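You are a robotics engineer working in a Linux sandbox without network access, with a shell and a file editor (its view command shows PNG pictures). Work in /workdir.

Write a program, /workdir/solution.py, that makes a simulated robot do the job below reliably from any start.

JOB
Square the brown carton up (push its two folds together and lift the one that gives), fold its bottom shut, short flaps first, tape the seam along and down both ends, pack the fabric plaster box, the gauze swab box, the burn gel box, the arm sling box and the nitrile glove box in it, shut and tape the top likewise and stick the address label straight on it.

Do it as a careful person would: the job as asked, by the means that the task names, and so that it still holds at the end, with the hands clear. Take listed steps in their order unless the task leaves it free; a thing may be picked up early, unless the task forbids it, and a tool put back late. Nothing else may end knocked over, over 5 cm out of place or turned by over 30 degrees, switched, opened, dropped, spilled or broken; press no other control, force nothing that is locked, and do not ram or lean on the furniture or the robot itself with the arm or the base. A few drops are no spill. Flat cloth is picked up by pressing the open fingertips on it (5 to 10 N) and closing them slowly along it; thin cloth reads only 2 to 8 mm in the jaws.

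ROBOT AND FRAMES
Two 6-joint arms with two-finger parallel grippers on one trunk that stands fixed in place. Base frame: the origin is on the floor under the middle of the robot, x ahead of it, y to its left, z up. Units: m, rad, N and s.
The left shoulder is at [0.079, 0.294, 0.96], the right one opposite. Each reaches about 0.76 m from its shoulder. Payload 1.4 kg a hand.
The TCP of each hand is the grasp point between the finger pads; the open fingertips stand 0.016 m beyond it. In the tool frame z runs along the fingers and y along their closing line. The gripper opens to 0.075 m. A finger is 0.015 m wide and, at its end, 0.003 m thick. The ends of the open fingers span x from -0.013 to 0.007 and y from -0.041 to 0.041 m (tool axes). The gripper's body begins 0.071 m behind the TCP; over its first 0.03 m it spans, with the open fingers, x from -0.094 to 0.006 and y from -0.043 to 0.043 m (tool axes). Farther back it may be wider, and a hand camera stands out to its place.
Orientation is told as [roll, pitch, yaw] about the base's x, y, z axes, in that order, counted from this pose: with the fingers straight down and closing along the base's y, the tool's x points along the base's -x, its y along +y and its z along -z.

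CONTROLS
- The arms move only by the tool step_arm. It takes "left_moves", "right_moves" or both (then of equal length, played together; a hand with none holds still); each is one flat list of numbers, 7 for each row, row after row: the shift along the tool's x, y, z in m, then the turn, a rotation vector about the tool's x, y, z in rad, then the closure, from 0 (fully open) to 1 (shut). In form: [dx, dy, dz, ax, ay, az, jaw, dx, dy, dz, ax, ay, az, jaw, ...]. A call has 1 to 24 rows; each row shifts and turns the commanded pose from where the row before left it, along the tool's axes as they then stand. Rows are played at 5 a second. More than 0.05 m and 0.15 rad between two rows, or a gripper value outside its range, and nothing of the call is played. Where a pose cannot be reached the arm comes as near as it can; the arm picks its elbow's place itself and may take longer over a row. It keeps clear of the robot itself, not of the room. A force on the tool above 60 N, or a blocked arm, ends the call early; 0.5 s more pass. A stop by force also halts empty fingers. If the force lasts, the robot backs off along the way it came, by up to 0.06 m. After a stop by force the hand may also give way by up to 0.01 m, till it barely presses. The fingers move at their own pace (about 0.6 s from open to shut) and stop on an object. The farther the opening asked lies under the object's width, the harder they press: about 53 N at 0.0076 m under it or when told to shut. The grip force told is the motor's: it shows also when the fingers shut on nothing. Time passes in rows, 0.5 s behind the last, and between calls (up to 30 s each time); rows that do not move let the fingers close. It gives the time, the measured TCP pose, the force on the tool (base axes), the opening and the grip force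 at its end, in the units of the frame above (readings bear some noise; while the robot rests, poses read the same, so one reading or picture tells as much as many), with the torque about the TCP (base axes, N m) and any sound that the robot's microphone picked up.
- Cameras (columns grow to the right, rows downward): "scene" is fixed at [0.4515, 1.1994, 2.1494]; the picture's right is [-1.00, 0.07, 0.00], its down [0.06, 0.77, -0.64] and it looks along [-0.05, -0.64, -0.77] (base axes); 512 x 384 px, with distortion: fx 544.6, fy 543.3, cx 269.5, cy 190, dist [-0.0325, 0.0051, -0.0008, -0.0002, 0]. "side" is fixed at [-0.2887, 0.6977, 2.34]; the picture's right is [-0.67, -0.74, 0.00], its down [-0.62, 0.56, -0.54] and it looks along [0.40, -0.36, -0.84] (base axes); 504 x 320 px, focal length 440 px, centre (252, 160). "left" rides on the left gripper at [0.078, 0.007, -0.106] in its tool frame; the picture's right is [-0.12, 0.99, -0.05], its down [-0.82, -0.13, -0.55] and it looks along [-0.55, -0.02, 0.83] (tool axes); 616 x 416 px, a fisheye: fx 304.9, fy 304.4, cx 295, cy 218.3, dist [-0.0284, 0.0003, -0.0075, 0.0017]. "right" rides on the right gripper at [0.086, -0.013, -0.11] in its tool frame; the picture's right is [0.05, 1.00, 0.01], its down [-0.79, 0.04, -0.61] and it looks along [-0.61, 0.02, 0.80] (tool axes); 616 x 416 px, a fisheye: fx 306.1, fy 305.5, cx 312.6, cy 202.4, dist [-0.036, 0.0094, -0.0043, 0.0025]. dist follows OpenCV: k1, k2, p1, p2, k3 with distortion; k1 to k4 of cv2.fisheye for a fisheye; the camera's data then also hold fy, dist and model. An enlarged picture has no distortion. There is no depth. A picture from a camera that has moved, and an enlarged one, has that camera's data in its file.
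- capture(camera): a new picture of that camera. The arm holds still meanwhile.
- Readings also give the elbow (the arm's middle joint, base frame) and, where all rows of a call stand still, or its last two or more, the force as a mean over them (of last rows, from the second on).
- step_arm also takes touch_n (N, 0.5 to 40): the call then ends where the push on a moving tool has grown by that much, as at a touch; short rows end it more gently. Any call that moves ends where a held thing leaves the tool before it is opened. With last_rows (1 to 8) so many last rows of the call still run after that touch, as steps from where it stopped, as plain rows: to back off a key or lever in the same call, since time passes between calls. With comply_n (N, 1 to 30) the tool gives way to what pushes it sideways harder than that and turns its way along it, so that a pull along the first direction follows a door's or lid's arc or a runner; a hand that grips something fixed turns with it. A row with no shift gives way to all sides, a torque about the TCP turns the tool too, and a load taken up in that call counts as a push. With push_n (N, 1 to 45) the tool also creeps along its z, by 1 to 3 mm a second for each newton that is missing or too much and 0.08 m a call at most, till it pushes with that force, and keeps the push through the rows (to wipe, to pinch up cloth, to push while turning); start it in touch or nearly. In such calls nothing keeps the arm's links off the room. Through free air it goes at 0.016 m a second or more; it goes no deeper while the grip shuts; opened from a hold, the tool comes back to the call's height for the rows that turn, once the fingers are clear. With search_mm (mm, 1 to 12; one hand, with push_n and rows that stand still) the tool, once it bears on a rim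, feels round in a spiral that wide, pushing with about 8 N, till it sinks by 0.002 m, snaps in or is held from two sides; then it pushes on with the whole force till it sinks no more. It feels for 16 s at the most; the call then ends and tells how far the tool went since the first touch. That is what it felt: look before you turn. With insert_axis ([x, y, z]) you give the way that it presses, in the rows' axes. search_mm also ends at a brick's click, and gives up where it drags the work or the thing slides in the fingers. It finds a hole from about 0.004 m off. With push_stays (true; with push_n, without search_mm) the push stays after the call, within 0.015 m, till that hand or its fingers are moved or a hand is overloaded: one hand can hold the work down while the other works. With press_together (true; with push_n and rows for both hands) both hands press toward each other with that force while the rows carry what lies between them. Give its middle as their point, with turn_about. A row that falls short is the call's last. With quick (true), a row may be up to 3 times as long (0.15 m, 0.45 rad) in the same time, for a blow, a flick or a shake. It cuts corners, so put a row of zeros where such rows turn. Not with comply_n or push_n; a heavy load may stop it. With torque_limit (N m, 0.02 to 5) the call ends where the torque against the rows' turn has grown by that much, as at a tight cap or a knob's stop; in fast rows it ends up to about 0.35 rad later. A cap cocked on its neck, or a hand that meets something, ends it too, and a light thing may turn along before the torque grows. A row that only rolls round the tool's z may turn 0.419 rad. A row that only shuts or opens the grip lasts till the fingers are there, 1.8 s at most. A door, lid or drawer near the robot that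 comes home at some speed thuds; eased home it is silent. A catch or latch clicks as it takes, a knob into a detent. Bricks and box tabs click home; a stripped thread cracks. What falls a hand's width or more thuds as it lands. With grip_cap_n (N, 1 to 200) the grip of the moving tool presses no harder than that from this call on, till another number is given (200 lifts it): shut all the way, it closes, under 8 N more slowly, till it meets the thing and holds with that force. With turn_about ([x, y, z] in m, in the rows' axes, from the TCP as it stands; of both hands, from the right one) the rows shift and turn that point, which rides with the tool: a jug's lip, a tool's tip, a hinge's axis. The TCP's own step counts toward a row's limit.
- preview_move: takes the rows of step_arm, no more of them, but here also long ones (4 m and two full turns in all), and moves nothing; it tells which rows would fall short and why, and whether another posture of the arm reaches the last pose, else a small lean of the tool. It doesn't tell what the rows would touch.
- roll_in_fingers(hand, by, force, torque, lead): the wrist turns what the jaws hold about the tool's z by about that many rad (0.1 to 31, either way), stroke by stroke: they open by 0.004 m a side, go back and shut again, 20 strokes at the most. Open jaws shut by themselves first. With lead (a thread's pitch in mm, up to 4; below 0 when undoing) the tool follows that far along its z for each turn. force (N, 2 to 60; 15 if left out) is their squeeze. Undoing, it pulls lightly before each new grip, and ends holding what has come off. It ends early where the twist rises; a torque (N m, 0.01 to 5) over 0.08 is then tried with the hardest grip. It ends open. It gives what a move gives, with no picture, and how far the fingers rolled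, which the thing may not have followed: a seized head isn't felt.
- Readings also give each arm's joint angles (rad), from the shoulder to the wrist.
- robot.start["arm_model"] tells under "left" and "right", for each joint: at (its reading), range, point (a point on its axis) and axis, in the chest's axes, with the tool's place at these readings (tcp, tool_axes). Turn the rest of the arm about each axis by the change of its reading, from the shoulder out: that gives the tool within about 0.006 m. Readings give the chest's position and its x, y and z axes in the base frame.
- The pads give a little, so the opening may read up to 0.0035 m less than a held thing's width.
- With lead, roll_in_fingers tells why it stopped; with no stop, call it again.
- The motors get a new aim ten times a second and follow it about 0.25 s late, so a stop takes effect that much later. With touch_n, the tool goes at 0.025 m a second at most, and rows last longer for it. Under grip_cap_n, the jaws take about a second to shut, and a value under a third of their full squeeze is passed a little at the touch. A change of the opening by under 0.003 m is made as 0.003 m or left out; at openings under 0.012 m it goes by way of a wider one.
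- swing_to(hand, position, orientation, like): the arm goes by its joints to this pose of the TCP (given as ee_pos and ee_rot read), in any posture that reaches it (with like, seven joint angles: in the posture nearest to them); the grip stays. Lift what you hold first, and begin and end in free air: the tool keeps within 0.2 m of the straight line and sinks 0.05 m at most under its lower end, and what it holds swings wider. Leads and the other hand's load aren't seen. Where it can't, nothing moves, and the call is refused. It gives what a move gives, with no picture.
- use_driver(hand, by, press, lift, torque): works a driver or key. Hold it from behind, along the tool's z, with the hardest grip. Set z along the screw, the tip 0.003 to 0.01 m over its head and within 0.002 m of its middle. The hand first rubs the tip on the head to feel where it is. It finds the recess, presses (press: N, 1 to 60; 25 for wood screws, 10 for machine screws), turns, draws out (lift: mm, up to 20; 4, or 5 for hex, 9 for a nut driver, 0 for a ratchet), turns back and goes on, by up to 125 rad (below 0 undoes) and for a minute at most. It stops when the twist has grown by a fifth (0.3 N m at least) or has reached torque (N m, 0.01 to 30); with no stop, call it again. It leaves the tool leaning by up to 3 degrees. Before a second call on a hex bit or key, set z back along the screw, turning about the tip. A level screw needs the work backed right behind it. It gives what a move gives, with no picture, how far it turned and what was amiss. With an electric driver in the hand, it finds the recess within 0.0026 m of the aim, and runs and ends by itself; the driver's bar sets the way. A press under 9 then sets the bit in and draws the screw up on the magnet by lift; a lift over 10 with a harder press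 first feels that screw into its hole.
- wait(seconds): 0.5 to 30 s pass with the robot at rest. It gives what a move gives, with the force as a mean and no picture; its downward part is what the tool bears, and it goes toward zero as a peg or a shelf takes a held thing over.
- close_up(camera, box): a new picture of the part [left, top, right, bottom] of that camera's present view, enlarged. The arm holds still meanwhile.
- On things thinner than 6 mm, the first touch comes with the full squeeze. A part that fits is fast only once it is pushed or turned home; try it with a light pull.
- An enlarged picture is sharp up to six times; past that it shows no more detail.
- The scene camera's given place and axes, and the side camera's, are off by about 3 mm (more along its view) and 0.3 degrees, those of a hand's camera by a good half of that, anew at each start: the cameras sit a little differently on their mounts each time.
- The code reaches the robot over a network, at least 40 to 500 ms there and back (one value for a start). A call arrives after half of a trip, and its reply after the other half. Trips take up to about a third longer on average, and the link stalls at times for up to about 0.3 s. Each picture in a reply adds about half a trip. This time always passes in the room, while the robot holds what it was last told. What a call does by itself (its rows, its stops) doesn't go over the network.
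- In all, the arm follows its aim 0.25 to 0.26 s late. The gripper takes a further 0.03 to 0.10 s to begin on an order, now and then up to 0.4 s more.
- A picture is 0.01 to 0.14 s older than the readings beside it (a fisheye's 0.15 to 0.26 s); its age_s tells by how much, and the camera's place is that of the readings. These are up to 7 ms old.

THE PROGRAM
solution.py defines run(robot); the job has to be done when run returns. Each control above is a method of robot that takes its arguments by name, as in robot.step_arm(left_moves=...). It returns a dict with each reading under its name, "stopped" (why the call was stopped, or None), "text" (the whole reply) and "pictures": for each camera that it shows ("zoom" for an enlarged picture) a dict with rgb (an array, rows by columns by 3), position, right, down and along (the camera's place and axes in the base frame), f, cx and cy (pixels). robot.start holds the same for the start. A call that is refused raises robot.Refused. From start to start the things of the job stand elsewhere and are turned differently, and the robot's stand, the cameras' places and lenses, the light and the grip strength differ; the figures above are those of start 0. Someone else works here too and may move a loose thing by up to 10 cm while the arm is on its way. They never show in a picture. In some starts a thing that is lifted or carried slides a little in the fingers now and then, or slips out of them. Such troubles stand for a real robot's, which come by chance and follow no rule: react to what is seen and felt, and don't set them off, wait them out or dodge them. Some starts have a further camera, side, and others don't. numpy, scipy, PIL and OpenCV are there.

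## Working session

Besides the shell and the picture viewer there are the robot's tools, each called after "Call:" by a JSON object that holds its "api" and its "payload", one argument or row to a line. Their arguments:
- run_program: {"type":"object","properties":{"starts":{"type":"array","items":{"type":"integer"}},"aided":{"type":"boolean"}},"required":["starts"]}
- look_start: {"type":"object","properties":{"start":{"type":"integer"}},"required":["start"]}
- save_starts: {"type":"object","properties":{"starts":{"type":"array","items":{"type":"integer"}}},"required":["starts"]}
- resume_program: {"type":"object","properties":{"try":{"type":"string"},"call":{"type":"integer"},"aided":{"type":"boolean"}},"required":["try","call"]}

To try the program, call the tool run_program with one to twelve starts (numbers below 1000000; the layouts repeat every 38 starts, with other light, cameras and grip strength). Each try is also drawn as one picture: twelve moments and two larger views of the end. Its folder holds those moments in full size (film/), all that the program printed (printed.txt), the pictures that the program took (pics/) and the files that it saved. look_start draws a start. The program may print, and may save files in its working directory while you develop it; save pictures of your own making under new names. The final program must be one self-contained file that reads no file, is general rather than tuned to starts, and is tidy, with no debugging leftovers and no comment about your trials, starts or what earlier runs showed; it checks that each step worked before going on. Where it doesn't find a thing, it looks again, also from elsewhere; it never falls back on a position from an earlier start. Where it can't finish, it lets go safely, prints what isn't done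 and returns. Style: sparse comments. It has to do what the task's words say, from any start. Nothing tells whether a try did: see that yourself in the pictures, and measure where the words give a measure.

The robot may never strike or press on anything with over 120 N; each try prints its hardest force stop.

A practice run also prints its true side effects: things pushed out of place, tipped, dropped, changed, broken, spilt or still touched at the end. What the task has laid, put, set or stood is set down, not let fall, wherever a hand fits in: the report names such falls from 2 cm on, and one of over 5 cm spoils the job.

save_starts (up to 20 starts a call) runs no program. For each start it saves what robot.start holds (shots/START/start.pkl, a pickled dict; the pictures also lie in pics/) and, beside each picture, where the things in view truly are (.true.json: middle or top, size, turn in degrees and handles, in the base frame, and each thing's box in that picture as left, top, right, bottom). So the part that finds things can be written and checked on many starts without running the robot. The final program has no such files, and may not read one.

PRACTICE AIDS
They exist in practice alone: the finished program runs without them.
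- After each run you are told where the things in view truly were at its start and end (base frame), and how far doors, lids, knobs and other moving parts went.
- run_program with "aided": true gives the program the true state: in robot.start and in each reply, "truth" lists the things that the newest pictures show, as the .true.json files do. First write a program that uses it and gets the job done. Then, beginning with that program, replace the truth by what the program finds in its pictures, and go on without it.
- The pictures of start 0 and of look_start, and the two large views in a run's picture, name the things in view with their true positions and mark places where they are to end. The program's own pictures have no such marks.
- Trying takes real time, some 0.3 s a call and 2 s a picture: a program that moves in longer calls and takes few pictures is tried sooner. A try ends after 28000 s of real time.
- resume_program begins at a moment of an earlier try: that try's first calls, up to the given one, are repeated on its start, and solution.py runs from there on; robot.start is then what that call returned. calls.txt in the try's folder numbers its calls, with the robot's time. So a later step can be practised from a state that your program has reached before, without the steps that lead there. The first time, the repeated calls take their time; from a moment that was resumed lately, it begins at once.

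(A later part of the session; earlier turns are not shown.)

Call:
{"api": "run_program", "payload": {
  "starts": [206,211,212,254,187,188,189,183,184],
  "aided": true
}}

```text
start 206: the program ran to its end; ended at 1940 s after 1101 calls; force stops 0; side effects: none; picture: runs/137_start206/film.png
truly, at the start (base frame, m): brown carton middle [0.454, 0.234, 0.751], turned -91.0 degrees; fabric plaster box middle [0.422, 0.451, 0.762], turned 105.0 degrees; brown carton inside top [0.409, 0.235, 0.828], turned -91.0 degrees; gauze swab box middle [0.509, -0.316, 0.768], turned 16.0 degrees; burn gel box middle [0.378, 0.527, 0.764], turned 10.0 degrees; arm sling box middle [0.653, -0.346, 0.764], turned -113.0 degrees; nitrile glove box middle [0.313, 0.445, 0.765], turned 93.0 degrees; address label middle [0.574, 0.424, 0.824], turned -109.0 degrees; brown carton right bottom flap middle [0.366, 0.051, 0.753], turned to -0.0 degrees (shut 90.0, open 0.0); brown carton back bottom flap middle [0.362, 0.086, 0.76], turned to 0.0 degrees (shut 90.0, open 0.0); brown carton back wall middle [0.451, 0.084, 0.76], turned to 178.0 degrees (shut 90.0, open 0.0); brown carton front bottom flap middle [0.365, 0.236, 0.751], turned to 0.0 degrees (shut 90.0, open 0.0); brown carton left bottom flap middle [0.369, 0.271, 0.757], turned to 0.0 degrees (shut 90.0, open 0.0); brown carton back top flap middle [0.54, 0.083, 0.76], turned to 0.0 degrees (shut 90.0, open 0.0); red tape gun middle [0.492, -0.16, 0.778], turned -1.0 degrees; brown carton left wall middle [0.454, 0.269, 0.757], turned to 2.0 degrees (shut 90.0, open 0.0)
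truly, at the end (base frame, m): brown carton middle [0.516, 0.139, 0.801], turned -62.0 degrees; fabric plaster box middle [0.452, 0.039, 0.769], turned -57.0 degrees; brown carton inside top [0.448, 0.103, 0.757], turned -62.0 degrees; gauze swab box middle [0.468, 0.158, 0.775], turned 111.0 degrees; burn gel box middle [0.446, 0.046, 0.797], turned 109.0 degrees; arm sling box middle [0.483, 0.114, 0.806], turned -64.0 degrees; nitrile glove box middle [0.512, 0.072, 0.772], turned -54.0 degrees; address label middle [0.485, 0.119, 0.854], turned -152.0 degrees; brown carton left wall middle [0.396, 0.199, 0.802], turned to 87.7 degrees (shut 90.0, open 0.0); brown carton left top flap middle [0.416, 0.166, 0.848], turned to 89.9 degrees (shut 90.0, open 0.0)
truly, parts that move: brown carton right bottom flap turns from 90 (shut) to 0 (open) degrees: -0 at the start, -0 to 135.3 on the way, 89.7 at the end; brown carton back bottom flap turns from 90 (shut) to 0 (open) degrees: 0 at the start, -9.7 to 90.3 on the way, 90 at the end; brown carton back wall turns from 90 (shut) to 0 (open) degrees: 178 at the start, 45 to 178 on the way, 92.3 at the end; brown carton front bottom flap turns from 90 (shut) to 0 (open) degrees: 0 at the start, -0.7 to 90.3 on the way, 90 at the end; brown carton left bottom flap turns from 90 (shut) to 0 (open) degrees: 0 at the start, 0 to 148.7 on the way, 89.7 at the end; brown carton back top flap turns from 90 (shut) to 0 (open) degrees: 0 at the start, -6.5 to 90.3 on the way, 90.1 at the end; brown carton left wall turns from 90 (shut) to 0 (open) degrees: 2 at the start, 2 to 135 on the way, 87.7 at the end; brown carton left top flap turns from 90 (shut) to 0 (open) degrees: 0 at the start, 0 to 133.2 on the way, 89.9 at the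 end
DONE 1101 calls 2399 s 342 MB

start 211: the program ran to its end; ended at 715 s after 487 calls; force stops 0; side effects: none; picture: runs/137_start211/film.png
truly, at the start (base frame, m): brown carton middle [0.421, -0.008, 0.737], turned -103.0 degrees; fabric plaster box middle [0.419, 0.31, 0.748], turned -104.0 degrees; brown carton inside top [0.377, 0.002, 0.814], turned -103.0 degrees; gauze swab box middle [0.188, -0.46, 0.753], turned -7.0 degrees; burn gel box middle [0.431, -0.57, 0.75], turned -36.0 degrees; arm sling box middle [0.365, 0.18, 0.75], turned 29.0 degrees; nitrile glove box middle [0.643, 0.294, 0.751], turned 163.0 degrees; address label middle [0.503, 0.191, 0.81], turned -103.0 degrees; red tape gun middle [0.35, -0.349, 0.764], turned -55.0 degrees; brown carton right wall middle [0.379, -0.189, 0.739], turned to 2.0 degrees (shut 90.0, open 0.0); brown carton back bottom flap middle [0.301, -0.135, 0.746], turned to 0.1 degrees (shut 90.0, open 0.0); brown carton back wall middle [0.387, -0.154, 0.746], turned to 178.0 degrees (shut 90.0, open 0.0); brown carton back top flap middle [0.474, -0.174, 0.746], turned to 0.0 degrees (shut 90.0, open 0.0); label feeder middle [0.538, 0.184, 0.773], turned -103.0 degrees
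truly, at the end (base frame, m): brown carton middle [0.434, -0.078, 0.861], turned 149.0 degrees; fabric plaster box middle [0.419, 0.31, 0.748], turned -104.0 degrees; gauze swab box middle [0.205, -0.395, 0.753], turned 13.0 degrees; burn gel box middle [0.431, -0.57, 0.75], turned -36.0 degrees; arm sling box middle [0.365, 0.18, 0.75], turned 29.0 degrees; nitrile glove box middle [0.643, 0.294, 0.751], turned 163.0 degrees; address label middle [0.503, 0.193, 0.81], turned -104.0 degrees; red tape gun middle [0.326, -0.496, 0.764], turned 31.0 degrees; brown carton back bottom flap middle [0.357, -0.209, 0.951], turned to 1.4 degrees (shut 90.0, open 0.0); brown carton back wall middle [0.357, -0.21, 0.862], turned to 89.0 degrees (shut 90.0, open 0.0); brown carton back top flap middle [0.357, -0.21, 0.773], turned to 0.9 degrees (shut 90.0, open 0.0); brown carton left bottom flap middle [0.458, -0.183, 0.912], turned to 84.0 degrees (shut 90.0, open 0.0); brown carton right bottom flap middle [0.333, -0.105, 0.91], turned to 87.0 degrees (shut 90.0, open 0.0); brown carton left wall middle [0.491, -0.202, 0.861], turned to 91.0 degrees (shut 90.0, open 0.0)
truly, parts that move: brown carton right wall turns from 90 (shut) to 0 (open) degrees: 2 at the start, 2 to 135 on the way, 91 at the end; brown carton back bottom flap turns from 90 (shut) to 0 (open) degrees: 0.1 at the start, -22.3 to 11.2 on the way, 1.4 at the end; brown carton back wall turns from 90 (shut) to 0 (open) degrees: 178 at the start, 45 to 178 on the way, 89 at the end; brown carton back top flap turns from 90 (shut) to 0 (open) degrees: 0 at the start, -12.8 to 10.4 on the way, 0.9 at the end; brown carton left bottom flap turns from 90 (shut) to 0 (open) degrees: 0 at the start, 0 to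 89 on the way, 84 at the end; brown carton left wall turns from 90 (shut) to 0 (open) degrees: 2 at the start, 2 to 135 on the way, 91 at the end; brown carton front bottom flap turns from 90 (shut) to 0 (open) degrees: 0 at the start, -5.6 to 70 on the way, 36.6 at the end; brown carton left top flap turns from 90 (shut) to 0 (open) degrees: 0 at the start, 0 to 0 on the way, -0 at the end
trouble: there is no room to push the carton's folds
  107 __init__:51<push_folds:131<square:161<square_up:122<persist:29
trouble: a pose was out of reach
  145 play:225<plant:74<push_folds:132<square:161<square_up:122<persist:29
trouble: a short flap does not stay folded
  288 fold_short_flaps:59<persist:29
trouble: a long flap does not stay folded
  427 draw_along:170<fold_long_flaps:154<persist:29
trouble: there is no room to hold the short flaps
  440 far_flap_way:94<fold_long_flaps:137<persist:29
trouble: there is no room to hold the short flaps
  454 far_flap_way:94<fold_long_flaps:137<persist:29
trouble: there is no room to hold the short flaps
  468 far_flap_way:94<fold_long_flaps:137<persist:29
trouble: there is no room to hold the short flaps
  481 far_flap_way:94<fold_long_flaps:137<persist:29
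FAILED fold the bottom's long flaps 487 there is no room to hold the short flaps far_flap_way:94<fold_long_flaps:137<persist:29

start 212: the program ran to its end; ended at 1617 s after 1033 calls; force stops 0; side effects: none; picture: runs/137_start212/film.png
truly, at the start (base frame, m): brown carton middle [0.374, -0.124, 0.74], turned -80.0 degrees; fabric plaster box middle [0.355, 0.177, 0.75], turned 96.0 degrees; brown carton inside top [0.33, -0.132, 0.817], turned -80.0 degrees; gauze swab box middle [0.529, -0.646, 0.756], turned 6.0 degrees; burn gel box middle [0.416, 0.137, 0.752], turned -87.0 degrees; arm sling box middle [0.274, -0.534, 0.752], turned -139.0 degrees; nitrile glove box middle [0.425, 0.265, 0.753], turned -35.0 degrees; address label middle [0.654, 0.164, 0.813], turned -92.0 degrees; brown carton back bottom flap middle [0.313, -0.287, 0.748], turned to 0.0 degrees (shut 90.0, open 0.0); brown carton back wall middle [0.4, -0.271, 0.748], turned to 178.0 degrees (shut 90.0, open 0.0); brown carton back top flap middle [0.488, -0.256, 0.748], turned to 0.0 degrees (shut 90.0, open 0.0); brown carton front bottom flap middle [0.286, -0.139, 0.74], turned to 0.0 degrees (shut 90.0, open 0.0); red tape gun middle [0.423, -0.438, 0.767], turned -59.0 degrees; brown carton left bottom flap middle [0.284, -0.104, 0.747], turned to 0.0 degrees (shut 90.0, open 0.0); brown carton left wall middle [0.368, -0.089, 0.747], turned to 2.0 degrees (shut 90.0, open 0.0); brown carton front top flap middle [0.461, -0.108, 0.74], turned to 0.0 degrees (shut 90.0, open 0.0)
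truly, at the end (base frame, m): brown carton middle [0.501, -0.122, 0.79], turned -55.0 degrees; fabric plaster box middle [0.448, -0.227, 0.757], turned -46.0 degrees; burn gel box middle [0.447, -0.218, 0.785], turned 134.0 degrees; arm sling box middle [0.467, -0.157, 0.793], turned -45.0 degrees; address label middle [0.41, -0.189, 0.843], turned -145.0 degrees; red tape gun middle [0.423, -0.438, 0.767], turned -59.0 degrees; brown carton back wall middle [0.378, -0.214, 0.79], turned to 91.3 degrees (shut 90.0, open 0.0); brown carton back top flap middle [0.409, -0.192, 0.841], turned to 90.2 degrees (shut 90.0, open 0.0); brown carton right top flap middle [0.482, -0.229, 0.837], turned to 89.9 degrees (shut 90.0, open 0.0); brown carton right wall middle [0.505, -0.259, 0.79], turned to 88.7 degrees (shut 90.0, open 0.0)
truly, parts that move: brown carton back bottom flap turns from 90 (shut) to 0 (open) degrees: 0 at the start, -23.2 to 90.3 on the way, 90 at the end; brown carton back wall turns from 90 (shut) to 0 (open) degrees: 178 at the start, 45 to 178 on the way, 91.3 at the end; brown carton back top flap turns from 90 (shut) to 0 (open) degrees: 0 at the start, -10.2 to 90.3 on the way, 90.2 at the end; brown carton front bottom flap turns from 90 (shut) to 0 (open) degrees: 0 at the start, -1.8 to 90.3 on the way, 90 at the end; brown carton left bottom flap turns from 90 (shut) to 0 (open) degrees: 0 at the start, 0 to 133.7 on the way, 89.8 at the end; brown carton left wall turns from 90 (shut) to 0 (open) degrees: 2 at the start, 2 to 135 on the way, 88.7 at the end; brown carton front top flap turns from 90 (shut) to 0 (open) degrees: 0 at the start, -0.3 to 90.3 on the way, 90.2 at the end; brown carton left top flap turns from 90 (shut) to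 0 (open) degrees: 0 at the start, 0 to 133.5 on the way, 89.9 at the end
trouble: the arm sling box is no longer where it was
  641 confirm:183<take:48<fetch:174<bring:182<pack_one:70<persist:29
DONE 1033 calls 2157 s 337 MB

start 254: the program ran to its end; ended at 866 s after 512 calls; force stops 0; side effects: none; picture: runs/137_start254/film.png
truly, at the start (base frame, m): brown carton middle [0.501, 0.252, 0.735], turned -82.0 degrees; fabric plaster box middle [0.548, -0.244, 0.744], turned -94.0 degrees; brown carton inside top [0.457, 0.245, 0.811], turned -82.0 degrees; gauze swab box middle [0.281, 0.517, 0.75], turned 73.0 degrees; burn gel box middle [0.292, 0.386, 0.746], turned -72.0 degrees; arm sling box middle [0.759, -0.255, 0.746], turned -61.0 degrees; nitrile glove box middle [0.384, 0.437, 0.747], turned -130.0 degrees; address label middle [0.552, 0.501, 0.807], turned -81.0 degrees; brown carton back bottom flap middle [0.433, 0.091, 0.743], turned to 0.0 degrees (shut 90.0, open 0.0); brown carton left bottom flap middle [0.412, 0.275, 0.741], turned to 0.0 degrees (shut 90.0, open 0.0); brown carton front bottom flap middle [0.413, 0.24, 0.735], turned to 0.0 degrees (shut 90.0, open 0.0); brown carton left wall middle [0.496, 0.287, 0.741], turned to 2.0 degrees (shut 90.0, open 0.0); brown carton back wall middle [0.521, 0.103, 0.743], turned to 178.0 degrees (shut 90.0, open 0.0); label feeder middle [0.587, 0.506, 0.77], turned -81.0 degrees; brown carton left top flap middle [0.58, 0.298, 0.741], turned to 0.0 degrees (shut 90.0, open 0.0); red tape gun middle [0.573, -0.06, 0.761], turned -42.0 degrees
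truly, at the end (base frame, m): brown carton middle [0.564, 0.103, 0.858], turned 127.0 degrees; fabric plaster box middle [0.694, -0.253, 0.744], turned 165.0 degrees; brown carton inside top [0.503, 0.057, 0.903], turned 127.0 degrees; gauze swab box middle [0.281, 0.517, 0.75], turned 73.0 degrees; burn gel box middle [0.292, 0.386, 0.746], turned -72.0 degrees; arm sling box middle [0.623, -0.295, 0.746], turned -60.0 degrees; nitrile glove box middle [0.384, 0.437, 0.747], turned -130.0 degrees; address label middle [0.552, 0.501, 0.807], turned -81.0 degrees; red tape gun middle [0.448, -0.231, 0.761], turned -44.0 degrees; brown carton right wall middle [0.432, 0.15, 0.858], turned to 85.9 degrees (shut 90.0, open 0.0)
truly, parts that move: brown carton back bottom flap turns from 90 (shut) to 0 (open) degrees: 0 at the start, -11.9 to 0 on the way, -1.4 at the end; brown carton left bottom flap turns from 90 (shut) to 0 (open) degrees: 0 at the start, 0 to 73.8 on the way, 42.6 at the end; brown carton front bottom flap turns from 90 (shut) to 0 (open) degrees: 0 at the start, -6 to 0 on the way, -1.5 at the end; brown carton left wall turns from 90 (shut) to 0 (open) degrees: 2 at the start, 2 to 135 on the way, 85.9 at the end; brown carton back wall turns from 90 (shut) to 0 (open) degrees: 178 at the start, 45 to 178 on the way, 94.1 at the end; brown carton left top flap turns from 90 (shut) to 0 (open) degrees: 0 at the start, -0.2 to 0 on the way, -0.2 at the end; brown carton back top flap turns from 90 (shut) to 0 (open) degrees: 0 at the start, -12.2 to 11 on the way, -10.5 at the end; brown carton front top flap turns from 90 (shut) to 0 (open) degrees: 0 at the start, 0 to 8.4 on the way, 5.9 at the end
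trouble: a short flap does not stay folded
  282 fold_short_flaps:59<persist:29
trouble: a short flap does not stay folded
  332 fold_short_flaps:59<persist:29
trouble: a short flap does not stay folded
  408 fold_short_flaps:59<persist:29
trouble: a short flap does not stay folded
  457 fold_short_flaps:59<persist:29
trouble: a short flap does not stay folded
  506 fold_short_flaps:59<persist:29
FAILED fold the bottom's short flaps 512 a short flap does not stay folded fold_short_flaps:59<persist:29

start 187: the program ran to its end; ended at 979 s after 639 calls; force stops 0; side effects: none; picture: runs/137_start187/film.png
truly, at the start (base frame, m): brown carton middle [0.508, 0.161, 0.75], turned -75.0 degrees; fabric plaster box middle [0.508, -0.338, 0.761], turned -114.0 degrees; brown carton inside top [0.465, 0.149, 0.827], turned -75.0 degrees; gauze swab box middle [0.424, 0.501, 0.766], turned 15.0 degrees; burn gel box middle [0.625, -0.316, 0.763], turned -109.0 degrees; arm sling box middle [0.577, 0.506, 0.763], turned 18.0 degrees; nitrile glove box middle [0.45, 0.351, 0.764], turned 92.0 degrees; address label middle [0.667, 0.426, 0.823], turned -89.0 degrees; brown carton back bottom flap middle [0.461, -0.007, 0.759], turned to 0.0 degrees (shut 90.0, open 0.0); brown carton right bottom flap middle [0.474, -0.04, 0.753], turned to -0.0 degrees (shut 90.0, open 0.0); brown carton front bottom flap middle [0.422, 0.138, 0.75], turned to 0.0 degrees (shut 90.0, open 0.0); brown carton left bottom flap middle [0.417, 0.172, 0.756], turned to 0.0 degrees (shut 90.0, open 0.0); brown carton back wall middle [0.547, 0.016, 0.759], turned to 178.0 degrees (shut 90.0, open 0.0); brown carton left wall middle [0.499, 0.194, 0.756], turned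 to 2.0 degrees (shut 90.0, open 0.0); brown carton back top flap middle [0.633, 0.039, 0.759], turned to 0.0 degrees (shut 90.0, open 0.0); red tape gun middle [0.608, -0.162, 0.777], turned -10.0 degrees
truly, at the end (base frame, m): brown carton middle [0.533, 0.278, 0.875], turned 113.0 degrees; fabric plaster box middle [0.701, -0.353, 0.761], turned 150.0 degrees; brown carton inside top [0.463, 0.248, 0.919], turned 113.0 degrees; gauze swab box middle [0.424, 0.501, 0.766], turned 15.0 degrees; burn gel box middle [0.625, -0.316, 0.763], turned -109.0 degrees; arm sling box middle [0.577, 0.506, 0.763], turned 18.0 degrees; nitrile glove box middle [0.47, 0.431, 0.764], turned 104.0 degrees; address label middle [0.667, 0.426, 0.823], turned -89.0 degrees; brown carton right bottom flap middle [0.422, 0.338, 0.954], turned to 30.1 degrees (shut 90.0, open 0.0); brown carton right wall middle [0.416, 0.356, 0.875], turned to 85.4 degrees (shut 90.0, open 0.0); brown carton back bottom flap middle [0.387, 0.228, 0.963], turned to -1.5 degrees (shut 90.0, open 0.0); brown carton right top flap middle [0.416, 0.356, 0.79], turned to 0.1 degrees (shut 90.0, open 0.0); brown carton back wall middle [0.388, 0.228, 0.875], turned to 94.6 degrees (shut 90.0, open 0.0); brown carton front bottom flap middle [0.533, 0.278, 0.964], turned to -0.4 degrees (shut 90.0, open 0.0); brown carton back top flap middle [0.388, 0.228, 0.786], turned to -0.2 degrees (shut 90.0, open 0.0); red tape gun middle [0.469, -0.328, 0.777], turned -60.0 degrees
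truly, parts that move: brown carton back bottom flap turns from 90 (shut) to 0 (open) degrees: 0 at the start, -8.5 to 0 on the way, -1.5 at the end; brown carton right bottom flap turns from 90 (shut) to 0 (open) degrees: -0 at the start, -0 to 63.1 on the way, 30.1 at the end; brown carton front bottom flap turns from 90 (shut) to 0 (open) degrees: 0 at the start, -0.4 to 0.3 on the way, -0.4 at the end; brown carton left bottom flap turns from 90 (shut) to 0 (open) degrees: 0 at the start, 0 to 22.2 on the way, 6.3 at the end; brown carton back wall turns from 90 (shut) to 0 (open) degrees: 178 at the start, 45 to 178 on the way, 94.6 at the end; brown carton left wall turns from 90 (shut) to 0 (open) degrees: 2 at the start, 2 to 135 on the way, 85.2 at the end; brown carton back top flap turns from 90 (shut) to 0 (open) degrees: 0 at the start, -2.5 to 0.2 on the way, -0.2 at the end; brown carton left top flap turns from 90 (shut) to 0 (open) degrees: 0 at the start, 0 to 0 on the way, 0 at the end
trouble: the fabric plaster box has slipped out of the fingers
  102 withdraw:187<take:56<relay:140<put_aside:165<passes:89<make_room:113<p
trouble: a short flap does not stay folded
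  297 fold_short_flaps:59<persist:29
trouble: a short flap does not stay folded
  380 fold_short_flaps:59<persist:29
trouble: a short flap does not stay folded
  462 fold_short_flaps:59<persist:29
trouble: a short flap does not stay folded
  549 fold_short_flaps:59<persist:29
trouble: a short flap does not stay folded
  633 fold_short_flaps:59<persist:29
FAILED fold the bottom's short flaps 639 a short flap does not stay folded fold_short_flaps:59<persist:29

start 188: the program ran to its end; ended at 1644 s after 1105 calls; force stops 0; side effects: none; picture: runs/137_start188/film.png
truly, at the start (base frame, m): brown carton middle [0.477, 0.045, 0.746], turned -96.0 degrees; fabric plaster box middle [0.436, 0.368, 0.756], turned -91.0 degrees; brown carton inside top [0.433, 0.05, 0.823], turned -96.0 degrees; gauze swab box middle [0.595, 0.281, 0.762], turned 157.0 degrees; burn gel box middle [0.487, -0.476, 0.758], turned 37.0 degrees; arm sling box middle [0.417, 0.236, 0.758], turned -175.0 degrees; nitrile glove box middle [0.638, -0.486, 0.759], turned 24.0 degrees; address label middle [0.736, 0.262, 0.819], turned -88.0 degrees; red tape gun middle [0.564, -0.317, 0.773], turned 2.0 degrees; brown carton right bottom flap middle [0.374, -0.13, 0.748], turned to -0.0 degrees (shut 90.0, open 0.0)
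truly, at the end (base frame, m): brown carton middle [0.53, 0.02, 0.796], turned -35.0 degrees; fabric plaster box middle [0.506, -0.086, 0.792], turned -43.0 degrees; gauze swab box middle [0.548, -0.031, 0.77], turned -28.0 degrees; arm sling box middle [0.511, -0.094, 0.765], turned -36.0 degrees; nitrile glove box middle [0.501, -0.006, 0.798], turned 148.0 degrees; address label middle [0.469, -0.074, 0.849], turned -124.0 degrees
truly, parts that move: brown carton right bottom flap turns from 90 (shut) to 0 (open) degrees: -0 at the start, -0 to 149.7 on the way, 89.7 at the end; brown carton back bottom flap turns from 90 (shut) to 0 (open) degrees: 0 at the start, -9.9 to 90.3 on the way, 90 at the end; brown carton right wall turns from 90 (shut) to 0 (open) degrees: 2 at the start, 2 to 135 on the way, 89.2 at the end; brown carton back wall turns from 90 (shut) to 0 (open) degrees: 178 at the start, 45 to 178 on the way, 90.8 at the end; brown carton left bottom flap turns from 90 (shut) to 0 (open) degrees: 0 at the start, 0 to 141.6 on the way, 89.7 at the end; brown carton front bottom flap turns from 90 (shut) to 0 (open) degrees: 0 at the start, -1.4 to 90.3 on the way, 90 at the end; brown carton left wall turns from 90 (shut) to 0 (open) degrees: 2 at the start, 2 to 135 on the way, 89.2 at the end; brown carton left top flap turns from 90 (shut) to 0 (open) degrees: 0 at the start, -0.6 to 115.8 on the way, 89.9 at the end
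trouble: the fabric plaster box is no longer where it was
  510 confirm:183<take:48<fetch:174<bring:182<pack_one:70<persist:29
trouble: the arm sling box is no longer where it was
  535 confirm:183<take:48<relay:140<put_aside:165<fetch:176<bring:182<pack_o
DONE 1105 calls 2173 s 342 MB

start 189: the program ran to its end; ended at 2317 s after 1189 calls; force stops 0; side effects: none; picture: runs/137_start189/film.png
truly, at the start (base frame, m): brown carton middle [0.316, 0.093, 0.737], turned -88.0 degrees; fabric plaster box middle [0.387, 0.286, 0.747], turned -150.0 degrees; brown carton inside top [0.272, 0.091, 0.813], turned -88.0 degrees; gauze swab box middle [0.361, 0.372, 0.753], turned 14.0 degrees; burn gel box middle [0.239, 0.376, 0.749], turned -152.0 degrees; arm sling box middle [0.375, -0.427, 0.749], turned 53.0 degrees; nitrile glove box middle [0.674, -0.32, 0.75], turned -170.0 degrees; address label middle [0.497, 0.38, 0.809], turned -83.0 degrees; brown carton back bottom flap middle [0.232, -0.059, 0.745], turned to 0.0 degrees (shut 90.0, open 0.0); brown carton back wall middle [0.321, -0.057, 0.745], turned to 178.0 degrees (shut 90.0, open 0.0); brown carton left wall middle [0.315, 0.128, 0.743], turned to 2.0 degrees (shut 90.0, open 0.0); brown carton front bottom flap middle [0.228, 0.09, 0.737], turned to 0.0 degrees (shut 90.0, open 0.0); brown carton back top flap middle [0.41, -0.054, 0.745], turned to 0.0 degrees (shut 90.0, open 0.0); brown carton left top flap middle [0.4, 0.131, 0.743], turned to 0.0 degrees (shut 90.0, open 0.0); brown carton left bottom flap middle [0.23, 0.126, 0.743], turned to 0.0 degrees (shut 90.0, open 0.0); brown carton front top flap middle [0.405, 0.096, 0.737], turned to 0.0 degrees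 (shut 90.0, open 0.0)
truly, at the end (base frame, m): brown carton middle [0.476, 0.145, 0.787], turned -81.0 degrees; fabric plaster box middle [0.383, 0.074, 0.754], turned -85.0 degrees; brown carton inside top [0.401, 0.132, 0.742], turned -81.0 degrees; gauze swab box middle [0.444, 0.101, 0.76], turned 110.0 degrees; burn gel box middle [0.383, 0.081, 0.781], turned -86.0 degrees; arm sling box middle [0.431, 0.185, 0.756], turned 89.0 degrees; nitrile glove box middle [0.439, 0.143, 0.79], turned -87.0 degrees; address label middle [0.441, 0.136, 0.839], turned -170.0 degrees
truly, parts that move: brown carton back bottom flap turns from 90 (shut) to 0 (open) degrees: 0 at the start, -44 to 90.3 on the way, 90 at the end; brown carton back wall turns from 90 (shut) to 0 (open) degrees: 178 at the start, 45 to 178 on the way, 91 at the end; brown carton left wall turns from 90 (shut) to 0 (open) degrees: 2 at the start, 2 to 135 on the way, 89 at the end; brown carton front bottom flap turns from 90 (shut) to 0 (open) degrees: 0 at the start, 0 to 90.3 on the way, 90 at the end; brown carton back top flap turns from 90 (shut) to 0 (open) degrees: 0 at the start, -12 to 90.3 on the way, 90 at the end; brown carton left top flap turns from 90 (shut) to 0 (open) degrees: 0 at the start, 0 to 114.1 on the way, 89.8 at the end; brown carton left bottom flap turns from 90 (shut) to 0 (open) degrees: 0 at the start, 0 to 137.5 on the way, 89.7 at the end; brown carton front top flap turns from 90 (shut) to 0 (open) degrees: 0 at the start, -0.1 to 90.3 on the way, 90.1 at the end
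trouble: the gauze swab box is no longer where it was
  632 confirm:183<take:48<relay:140<put_aside:165<fetch:176<bring:182<pack_o
DONE 1189 calls 2766 s 389 MB

start 183: the program ran to its end; ended at 534 s after 387 calls; force stops 0; side effects: none; picture: runs/137_start183/film.png
truly, at the start (base frame, m): brown carton middle [0.48, 0.177, 0.752], turned -83.0 degrees; fabric plaster box middle [0.592, -0.289, 0.762], turned -1.0 degrees; brown carton inside top [0.436, 0.171, 0.828], turned -83.0 degrees; gauze swab box middle [0.469, 0.503, 0.768], turned -131.0 degrees; burn gel box middle [0.501, 0.318, 0.764], turned 4.0 degrees; arm sling box middle [0.37, 0.416, 0.764], turned -10.0 degrees; nitrile glove box middle [0.579, -0.37, 0.765], turned 35.0 degrees; address label middle [0.576, 0.435, 0.825], turned -83.0 degrees; brown carton back bottom flap middle [0.411, 0.017, 0.761], turned to 0.0 degrees (shut 90.0, open 0.0); brown carton front bottom flap middle [0.392, 0.166, 0.752], turned to 0.0 degrees (shut 90.0, open 0.0); brown carton back wall middle [0.499, 0.028, 0.761], turned to 178.0 degrees (shut 90.0, open 0.0); brown carton left bottom flap middle [0.392, 0.201, 0.758], turned to 0.0 degrees (shut 90.0, open 0.0); brown carton left wall middle [0.476, 0.212, 0.758], turned to 2.0 degrees (shut 90.0, open 0.0); brown carton back top flap middle [0.587, 0.039, 0.761], turned to 0.0 degrees (shut 90.0, open 0.0); red tape gun middle [0.544, -0.176, 0.779], turned 26.0 degrees; brown carton front top flap middle [0.569, 0.188, 0.752], turned to 0.0 degrees (shut 90.0, open 0.0)
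truly, at the end (base frame, m): brown carton middle [0.495, 0.254, 0.752], turned -102.0 degrees; fabric plaster box middle [0.592, -0.289, 0.762], turned -1.0 degrees; brown carton inside top [0.452, 0.263, 0.828], turned -102.0 degrees; gauze swab box middle [0.469, 0.503, 0.768], turned -131.0 degrees; burn gel box middle [0.323, 0.499, 0.764], turned -14.0 degrees; arm sling box middle [0.376, 0.436, 0.764], turned -28.0 degrees; nitrile glove box middle [0.579, -0.37, 0.765], turned 35.0 degrees; address label middle [0.576, 0.435, 0.825], turned -83.0 degrees; brown carton left bottom flap middle [0.43, 0.359, 0.826], turned to 1.1 degrees (shut 90.0, open 0.0); brown carton back bottom flap middle [0.4, 0.23, 0.899], turned to 0.0 degrees (shut 90.0, open 0.0); red tape gun middle [0.421, -0.328, 0.779], turned -59.0 degrees; brown carton left wall middle [0.514, 0.342, 0.826], turned to 73.4 degrees (shut 90.0, open 0.0); brown carton front bottom flap middle [0.408, 0.272, 0.752], turned to 1.0 degrees (shut 90.0, open 0.0); brown carton back wall middle [0.487, 0.212, 0.899], turned to 106.6 degrees (shut 90.0, open 0.0)
truly, parts that move: brown carton back bottom flap turns from 90 (shut) to 0 (open) degrees: 0 at the start, 0 to 0 on the way, 0 at the end; brown carton front bottom flap turns from 90 (shut) to 0 (open) degrees: 0 at the start, 0 to 1.3 on the way, 1 at the end; brown carton back wall turns from 90 (shut) to 0 (open) degrees: 178 at the start, 54.7 to 178 on the way, 106.6 at the end; brown carton left bottom flap turns from 90 (shut) to 0 (open) degrees: 0 at the start, 0 to 3.3 on the way, 1.1 at the end; brown carton left wall turns from 90 (shut) to 0 (open) degrees: 2 at the start, 2 to 125.3 on the way, 73.4 at the end; brown carton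 back top flap turns from 90 (shut) to 0 (open) degrees: 0 at the start, -0.1 to 0 on the way, -0.1 at the end; brown carton front top flap turns from 90 (shut) to 0 (open) degrees: 0 at the start, 0 to 1.2 on the way, 1.1 at the end; brown carton left top flap turns from 90 (shut) to 0 (open) degrees: 0 at the start, -0.1 to 0.1 on the way, 0.1 at the end
trouble: a finger slipped off a fold
  156 open:99<push_folds:134<square:161<square_up:122<persist:29
trouble: there is no room to push the carton's folds
  346 __init__:51<push_folds:131<square:161<square_up:122<persist:29
trouble: there is no room to push the carton's folds
  358 __init__:51<push_folds:131<square:161<square_up:122<persist:29
trouble: there is no room to push the carton's folds
  370 __init__:51<push_folds:131<square:161<square_up:122<persist:29
trouble: there is no room to push the carton's folds
  382 __init__:51<push_folds:131<square:161<square_up:122<persist:29
FAILED square the carton 387 there is no room to push the carton's folds __init__:51<push_folds:131<square:161<square_up:122<persist:29

start 184: the program ran to its end; ended at 1805 s after 996 calls; force stops 0; side effects: none; picture: runs/137_start184/film.png
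truly, at the start (base frame, m): fabric plaster box middle [0.321, 0.238, 0.746], turned 151.0 degrees; brown carton inside top [0.4, 0.008, 0.812], turned -91.0 degrees; gauze swab box middle [0.421, 0.144, 0.752], turned -178.0 degrees; burn gel box middle [0.509, -0.506, 0.748], turned -30.0 degrees; arm sling box middle [0.437, 0.343, 0.748], turned -160.0 degrees; nitrile glove box middle [0.317, -0.474, 0.749], turned 75.0 degrees; address label middle [0.573, 0.251, 0.809], turned -91.0 degrees; brown carton left bottom flap middle [0.36, 0.043, 0.742], turned to 0.0 degrees (shut 90.0, open 0.0); brown carton front bottom flap middle [0.356, 0.008, 0.736], turned to 0.0 degrees (shut 90.0, open 0.0); brown carton left wall middle [0.445, 0.042, 0.742], turned to 2.0 degrees (shut 90.0, open 0.0); red tape gun middle [0.462, -0.334, 0.763], turned -16.0 degrees; brown carton left top flap middle [0.53, 0.042, 0.742], turned to 0.0 degrees (shut 90.0, open 0.0); brown carton front top flap middle [0.533, 0.006, 0.736], turned to 0.0 degrees (shut 90.0, open 0.0); brown carton back bottom flap middle [0.354, -0.142, 0.745], turned to 0.0 degrees (shut 90.0, open 0.0); brown carton back wall middle [0.443, -0.143, 0.745], turned to 178.0 degrees (shut 90.0, open 0.0); brown carton right bottom flap middle [0.357, -0.177, 0.738], turned to -0.0 degrees (shut 90.0, open 0.0)
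truly, at the end (base frame, m): brown carton middle [0.505, -0.038, 0.786], turned -44.0 degrees; fabric plaster box middle [0.467, -0.144, 0.781], turned -53.0 degrees; gauze swab box middle [0.514, -0.092, 0.76], turned -35.0 degrees; burn gel box middle [0.441, -0.03, 0.755], turned 125.0 degrees; arm sling box middle [0.47, -0.15, 0.755], turned -44.0 degrees; nitrile glove box middle [0.475, -0.07, 0.788], turned 136.0 degrees; address label middle [0.428, -0.12, 0.839], turned -134.0 degrees; red tape gun middle [0.463, -0.332, 0.763], turned -15.0 degrees
truly, parts that move: brown carton left bottom flap turns from 90 (shut) to 0 (open) degrees: 0 at the start, 0 to 143.2 on the way, 89.7 at the end; brown carton front bottom flap turns from 90 (shut) to 0 (open) degrees: 0 at the start, 0 to 90.4 on the way, 90 at the end; brown carton left wall turns from 90 (shut) to 0 (open) degrees: 2 at the start, 2 to 135 on the way, 88.7 at the end; brown carton left top flap turns from 90 (shut) to 0 (open) degrees: 0 at the start, 0 to 146.1 on the way, 89.9 at the end; brown carton front top flap turns from 90 (shut) to 0 (open) degrees: 0 at the start, -0.9 to 90.3 on the way, 90.2 at the end; brown carton back bottom flap turns from 90 (shut) to 0 (open) degrees: 0 at the start, -13.3 to 90.4 on the way, 90 at the end; brown carton back wall turns from 90 (shut) to 0 (open) degrees: 178 at the start, 45 to 178 on the way, 91.3 at the end; brown carton right bottom flap turns from 90 (shut) to 0 (open) degrees: -0 at the start, -0 to 152.6 on the way, 89.8 at the end
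DONE 996 calls 2294 s 352 MB
```

```bash
cd /workdir && wc -l src/* && cat src/65_flaps.py
```

```text
   244 src/00_base.py
   110 src/10_space.py
   312 src/20_rig.py
   133 src/30_calib.py
   153 src/35_fit.py
   192 src/40_plan.py
    55 src/42_survey.py
   249 src/45_things.py
   221 src/47_bench.py
   225 src/50_handling.py
   163 src/55_square.py
   230 src/60_carton.py
   183 src/65_flaps.py
   215 src/70_tape.py
    71 src/75_pack.py
    96 src/80_label.py
   147 src/85_layout.py
    52 src/90_run.py
  3051 total


# ---------------------------------------------------------------- flaps

SHANK = vec(-0.008, 0, -0.004)
STRADDLE = 0.06
SHORT_FOLDS = rad(np.r_[-10:126:15, 135])
FAR_FOLDS, NEAR_FOLDS = rad(vec(0, 15, 30, 45, 55, 63, 70)), rad(np.arange(0, 91, 10))


def dipped(direction, dip):
    return direction * np.cos(dip) - Z * np.sin(dip)


def short_flap_way(hand, mouth, room, neighbours):
    """Aims that fold a short flap far past flat, since it springs back. The fingers straddle its edge, so that a pad bears on it."""
    name = mouth.left if hand.side > 0 else mouth.right
    folds = SHORT_FOLDS + min(mouth.fold(name), 0) * (SHORT_FOLDS < 0)
    flaps, inward = [mouth.folded(fold).flap(name, mouth.end)[0] for fold in folds], -mouth.folded(FLAT).wall(name)[0][:3, 1]
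    dips, leans, twists = np.array(list(product(np.arange(0.6, 2.2, 0.15), np.arange(-1.05, 1.06, 0.15), np.arange(-2, 3) / 4))).T
    axes = turn(Z, twists) @ turn(inward, leans) @ turn(np.cross(Z, inward), dips) @ aim(inward, np.cross(Z, inward))
    holds = touching((0, 0, 0), axes, (0, -STRADDLE / 2, 0.016))[:, None] @ pose(axes=turn(Z, (0, np.pi)))
    stations = []
    for flap, fold, neighbour in zip(flaps, folds, neighbours):
        tip_first = (dips < max(fold, 1.4)) & (axes[:, :, 2] @ flap[:3, 1] < -np.cos(1.1 + max(1.2 - fold, 0)))
        spot = at(flap, (0, CARD / 2, np.interp(fold, (1.3, 2.1), (0.062, 0.044)))) - 0.012 * mouth.out
        T = shifted(holds[tip_first & (np.abs(twists) <= max(fold / 2, 0))].reshape(-1, 4, 4), spot)
        stations.append((T, [*room, *TRUNK, neighbour, *eased(mouth.folded(fold).blocks(), 0.008)]))
    way = feasible(*best_way(hand, stations, STRADDLE), "fold the short flaps")
    return [Aim(T, STRADDLE, -3.5 * (fold > 0) * flap[:3, 1]) for T, flap, fold in zip(way, flaps, folds)]


def short_flap_ways(rig, mouth, room):
    left, right = rig.hands
    left_half = Block(pose(mouth.place(0.1, 0, 0.25), aim(Z, mouth.along)), (0.2, 0.28, 0.42))
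    way = short_flap_way(right, mouth, room, [left_half] * len(SHORT_FOLDS))
    return {left: short_flap_way(left, mouth, room, [right.obstacle(goal.T, STRADDLE) for goal in way]), right: way}


def fold_short_flaps(rig, bench):
    """Both at once, so that the carton stays put."""
    mouth = Mouth(bench.carton)
    ways = short_flap_ways(rig, mouth, bench.room(Carton))
    for hand, way in ways.items():
        hover(rig, hand, way[0].T, bench.room(), STRADDLE, way=Z)
    seen = bench.confirm(mouth.carton).T @ inv(mouth.carton.T)
    for hand in rig.hands:
        ways[hand] = [replace(goal, T=seen @ goal.T) for goal in ways[hand]]
        reach(rig, hand, ways[hand][0].T, bench.room(), STRADDLE, way=Z)
    rig.lead({hand: way[1:] for hand, way in ways.items()}, 3)
    rig.call("wait", seconds=10)
    rig.move({hand: [goal.T for goal in way[:3:-1]] for hand, way in ways.items()}, 0.06)
    bench.note(mouth.folded(1.3))
    for hand in rig.hands:
        withdraw(rig, hand, bench.room())
    stand_clear(rig, bench)
    bench.find(mouth.folded(1.35), mouth.folded(0.7), spread=mouth.doubt(0.01, 0.14))
    if min(bench.gauge(mouth.flaps("left", "right"))) < 0.9:
        raise Failed("a short flap does not stay folded")


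def edge_way(hand, mouth, folds, obstacles, askew=0.36):
    """Aims that bear the near flap down with the fingers lying across its edge."""
    stations = []
    for fold in folds:
        carton = mouth.folded(FLAT, fold, 0.8)
        edge = at(carton.flap(mouth.near, mouth.end)[0], FLAP * Z)
        T = touching(edge + 0.05 * Z, facing(dipped(mouth.out, max(fold - 0.7, 0)), askew), SHANK)
        for _ in range(8):
            T = shifted(T, -clearance(placed(T, tool_balls(0)), [carton.panels()[mouth.near, mouth.end]])[:, None] * Z)
        stations.append((T, obstacles + TRUNK + carton.blocks(*mouth.flaps(mouth.near), slack=0.01)))
    way = feasible(*best_way(hand, stations, 0, room=0.01), "fold the near flap")
    leans = np.maximum(0.38 - folds / 3, 0)
    forces = np.minimum(0.35, folds - folds[0]) / (FLAP * np.sin(folds + leans))
    return [Aim(T, 0, force * dipped(mouth.out, FLAT - lean), SHANK) for T, lean, force in zip(way, leans, forces)]


def over_short_flaps(mouth, up):
    """The right hand's pose with its tips over one short flap, its heel over the other and its wrist away from the far flap."""
    axes = turn(mouth.along, rad(-10)) @ turn(Z, rad(-9)) @ aim(dipped(mouth.along, rad(51)), Z)
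    return touching(mouth.place(0.06, -0.005, up), axes, (-0.006, 0, 0.016))


def far_holds(mouth, flap):
    return pinches(at(flap, 0.058 * Z) + 0.095 * mouth.along, flap[:3, 1], 0.06)


def far_flap_way(rig, mouth, room):
    """Poses of the left hand as it folds the far flap in a pinch, beside the right hand."""
    left, right = rig.hands
    folds = np.maximum(FAR_FOLDS, mouth.fold(mouth.far))
    swept = [mouth.folded(FLAT, 0, fold).panels()[mouth.far, mouth.end] for fold in FAR_FOLDS[:3]]
    holding = np.array([over_short_flaps(mouth, up) for up in (-0.007, 0.05)])
    feasible(None, unease(right, holding, room + TRUNK + swept, 0).max(), "hold the short flaps")
    flaps = mouth.carton.flap(mouth.far, mouth.end, folds)[0]
    holds = inv(flaps[0]) @ far_holds(mouth, flaps[0])
    costs = np.array([unease(left, flap @ holds, [*room, *TRUNK, right.obstacle(over_short_flaps(mouth, 0.07 * (fold > 0.8)), 0),
                                                  *mouth.folded(1.8, 0, fold).blocks(*mouth.flaps(mouth.far))], CARD)
                      for flap, fold in zip(flaps, folds)])
    k = np.argmin(costs[:5].sum(axis=0) + np.minimum(costs[5:], 8).sum(axis=0))
    return feasible(flaps @ holds[k], costs[:5, k].max(), "take hold of the far flap")[costs[:, k] < 100]


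def check_flaps(rig, mouth, room):
    """Raises NoRoom unless the flaps can be folded where the carton stands. Returns the left hand's hold on the far flap."""
    wedged = Mouth(Mouth(mouth.folded(FLAT)).folded(0, 0, 0))
    hold = far_flap_way(rig, wedged, room)[3]
    edge_way(rig.right, wedged, NEAR_FOLDS[::3], room + [rig.left.obstacle(hold, CARD)])
    short_flap_ways(rig, Mouth(mouth.folded(0, 0, 0)), room)
    return hold


def fold_near_flap(rig, bench, way):
    """The left hand bears the far flap down on the short flaps, so that they let the near flap pass."""
    left, right = rig.hands
    mouth = Mouth(bench.carton)
    plan = right, mouth, NEAR_FOLDS, bench.room(Carton) + [left.obstacle()]
    aims = edge_way(*plan) if passes(edge_way, *plan) else edge_way(*plan, 0.6)
    aims += aims[-1:]
    reach(rig, right, shifted(aims[0].T, 0.012 * Z), bench.room(), 0, way=Z)
    rig.go(left, *[Aim(T, 0, -5 * Z) for T in way], speed=0.05, spin=0.3)
    holds = [way[-1]] * 4 + [between(way[-1], way[0], 0.5)] + [way[0]] * len(aims)
    rig.lead({right: aims, left: [Aim(T, 0, -4 * Z - goal.push * (0.6, 0.6, 0)) for T, goal in zip(holds, aims)]}, 3)
    rig.go(left, way[0])
    rig.call("wait", seconds=4)
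    rig.go(right, *[goal.T for goal in aims[:3:-1]], shifted(aims[4].T, 0.03 * Z), speed=0.05)
    folded = bench.note(mouth.folded(FLAT, 0.85, 0.8))
    make_way(rig, right, bench.room() + mouth.carton.blocks())
    bench.note(bench.glance(folded, spread=mouth.doubt(0.006, 0.1)) or folded)
    bench.gauge(mouth.flaps(mouth.near))


def fold_long_flaps(rig, bench, ground):
    """The right hand keeps the short flaps down till the far flap has passed over them. Then the carton is drawn to a level frame."""
    left, right = rig.hands
    mouth = Mouth(bench.carton)
    way = far_flap_way(rig, mouth, bench.room(Carton))
    hover(rig, left, way[0], bench.room(), 0.05)
    bench.confirm(mouth.carton)
    reach(rig, left, way[0], bench.room(), 0.05)
    pinch_card(rig, left)
    if max(mouth.fold(mouth.near), mouth.fold(mouth.far)) < 0.5:
        reach(rig, right, over_short_flaps(mouth, 0.035), bench.room(), 0, way=Z)
        rig.go(right, Aim(over_short_flaps(mouth, -0.007), 0, -1.5 * Z), speed=0.04)
    rig.go(left, *[Aim(T, 0, -3 * Z) for T in way[1:4]], speed=0.05, spin=0.3)
    begun = bench.note(mouth.folded(FLAT, mouth.fold(mouth.near), 0.8))
    withdraw(rig, right, bench.room(), way=Z)
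    bench.note(bench.glance(begun, spread=mouth.doubt(0.005, 0.08)) or begun)
    for _ in range(3):
        if Mouth(bench.carton).fold(mouth.near) < 0.62:
            fold_near_flap(rig, bench, way[3:])
    if Mouth(bench.carton).fold(mouth.near) < 0.45:
        raise Failed("the near flap does not stay folded")
    draw_along(rig, bench, ground, 0.58 * FAR_FOLDS[len(way) - 1])


def draw_along(rig, bench, ground, far):
    """Draw the carton to a level frame by its far flap and let that spring back to an angle."""
    mouth, left = Mouth(bench.carton), rig.left
    drag = between(mouth.ground(), ground, np.linspace(0.2, 1, 5)) @ inv(mouth.ground()) @ left.T
    rig.go(left, *drag[left.joints(drag)[1] > 0.02], speed=0.06, spin=0.3)
    rig.settle(left, 0.003)
    rig.grip(left, 0.025)
    mouth = Mouth(mouth.moved_to(ground))
    bench.note(mouth.folded(1.45, 0.85, far))
    withdraw(rig, left, bench.room())
    stand_clear(rig, bench)
    bench.find(bench.carton, spread=mouth.doubt(0.009, 0.14))
    if min(bench.gauge(mouth.flaps(mouth.near, mouth.far))) < 0.35:
        raise Failed("a long flap does not stay folded")


def draw_again(rig, bench, ground):
    mouth, left, room = Mouth(bench.carton), rig.left, bench.room(Carton) + TRUNK
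    holds = far_holds(mouth, mouth.carton.flap(mouth.far, mouth.end)[0])
    costs = unease(left, holds, room + mouth.folded(1.8, 1.2).blocks(*mouth.flaps(mouth.far)), 0.03)
    costs += unease(left, ground @ inv(mouth.ground()) @ holds, room, CARD)
    hold = feasible(holds[costs.argmin()], costs.min(), "take hold of the far flap")
    hover(rig, left, hold, bench.room(), 0.03)
    bench.confirm(mouth.carton)
    reach(rig, left, hold, bench.room(), 0.03)
    pinch_card(rig, left)
    draw_along(rig, bench, ground, mouth.fold(mouth.far))
```

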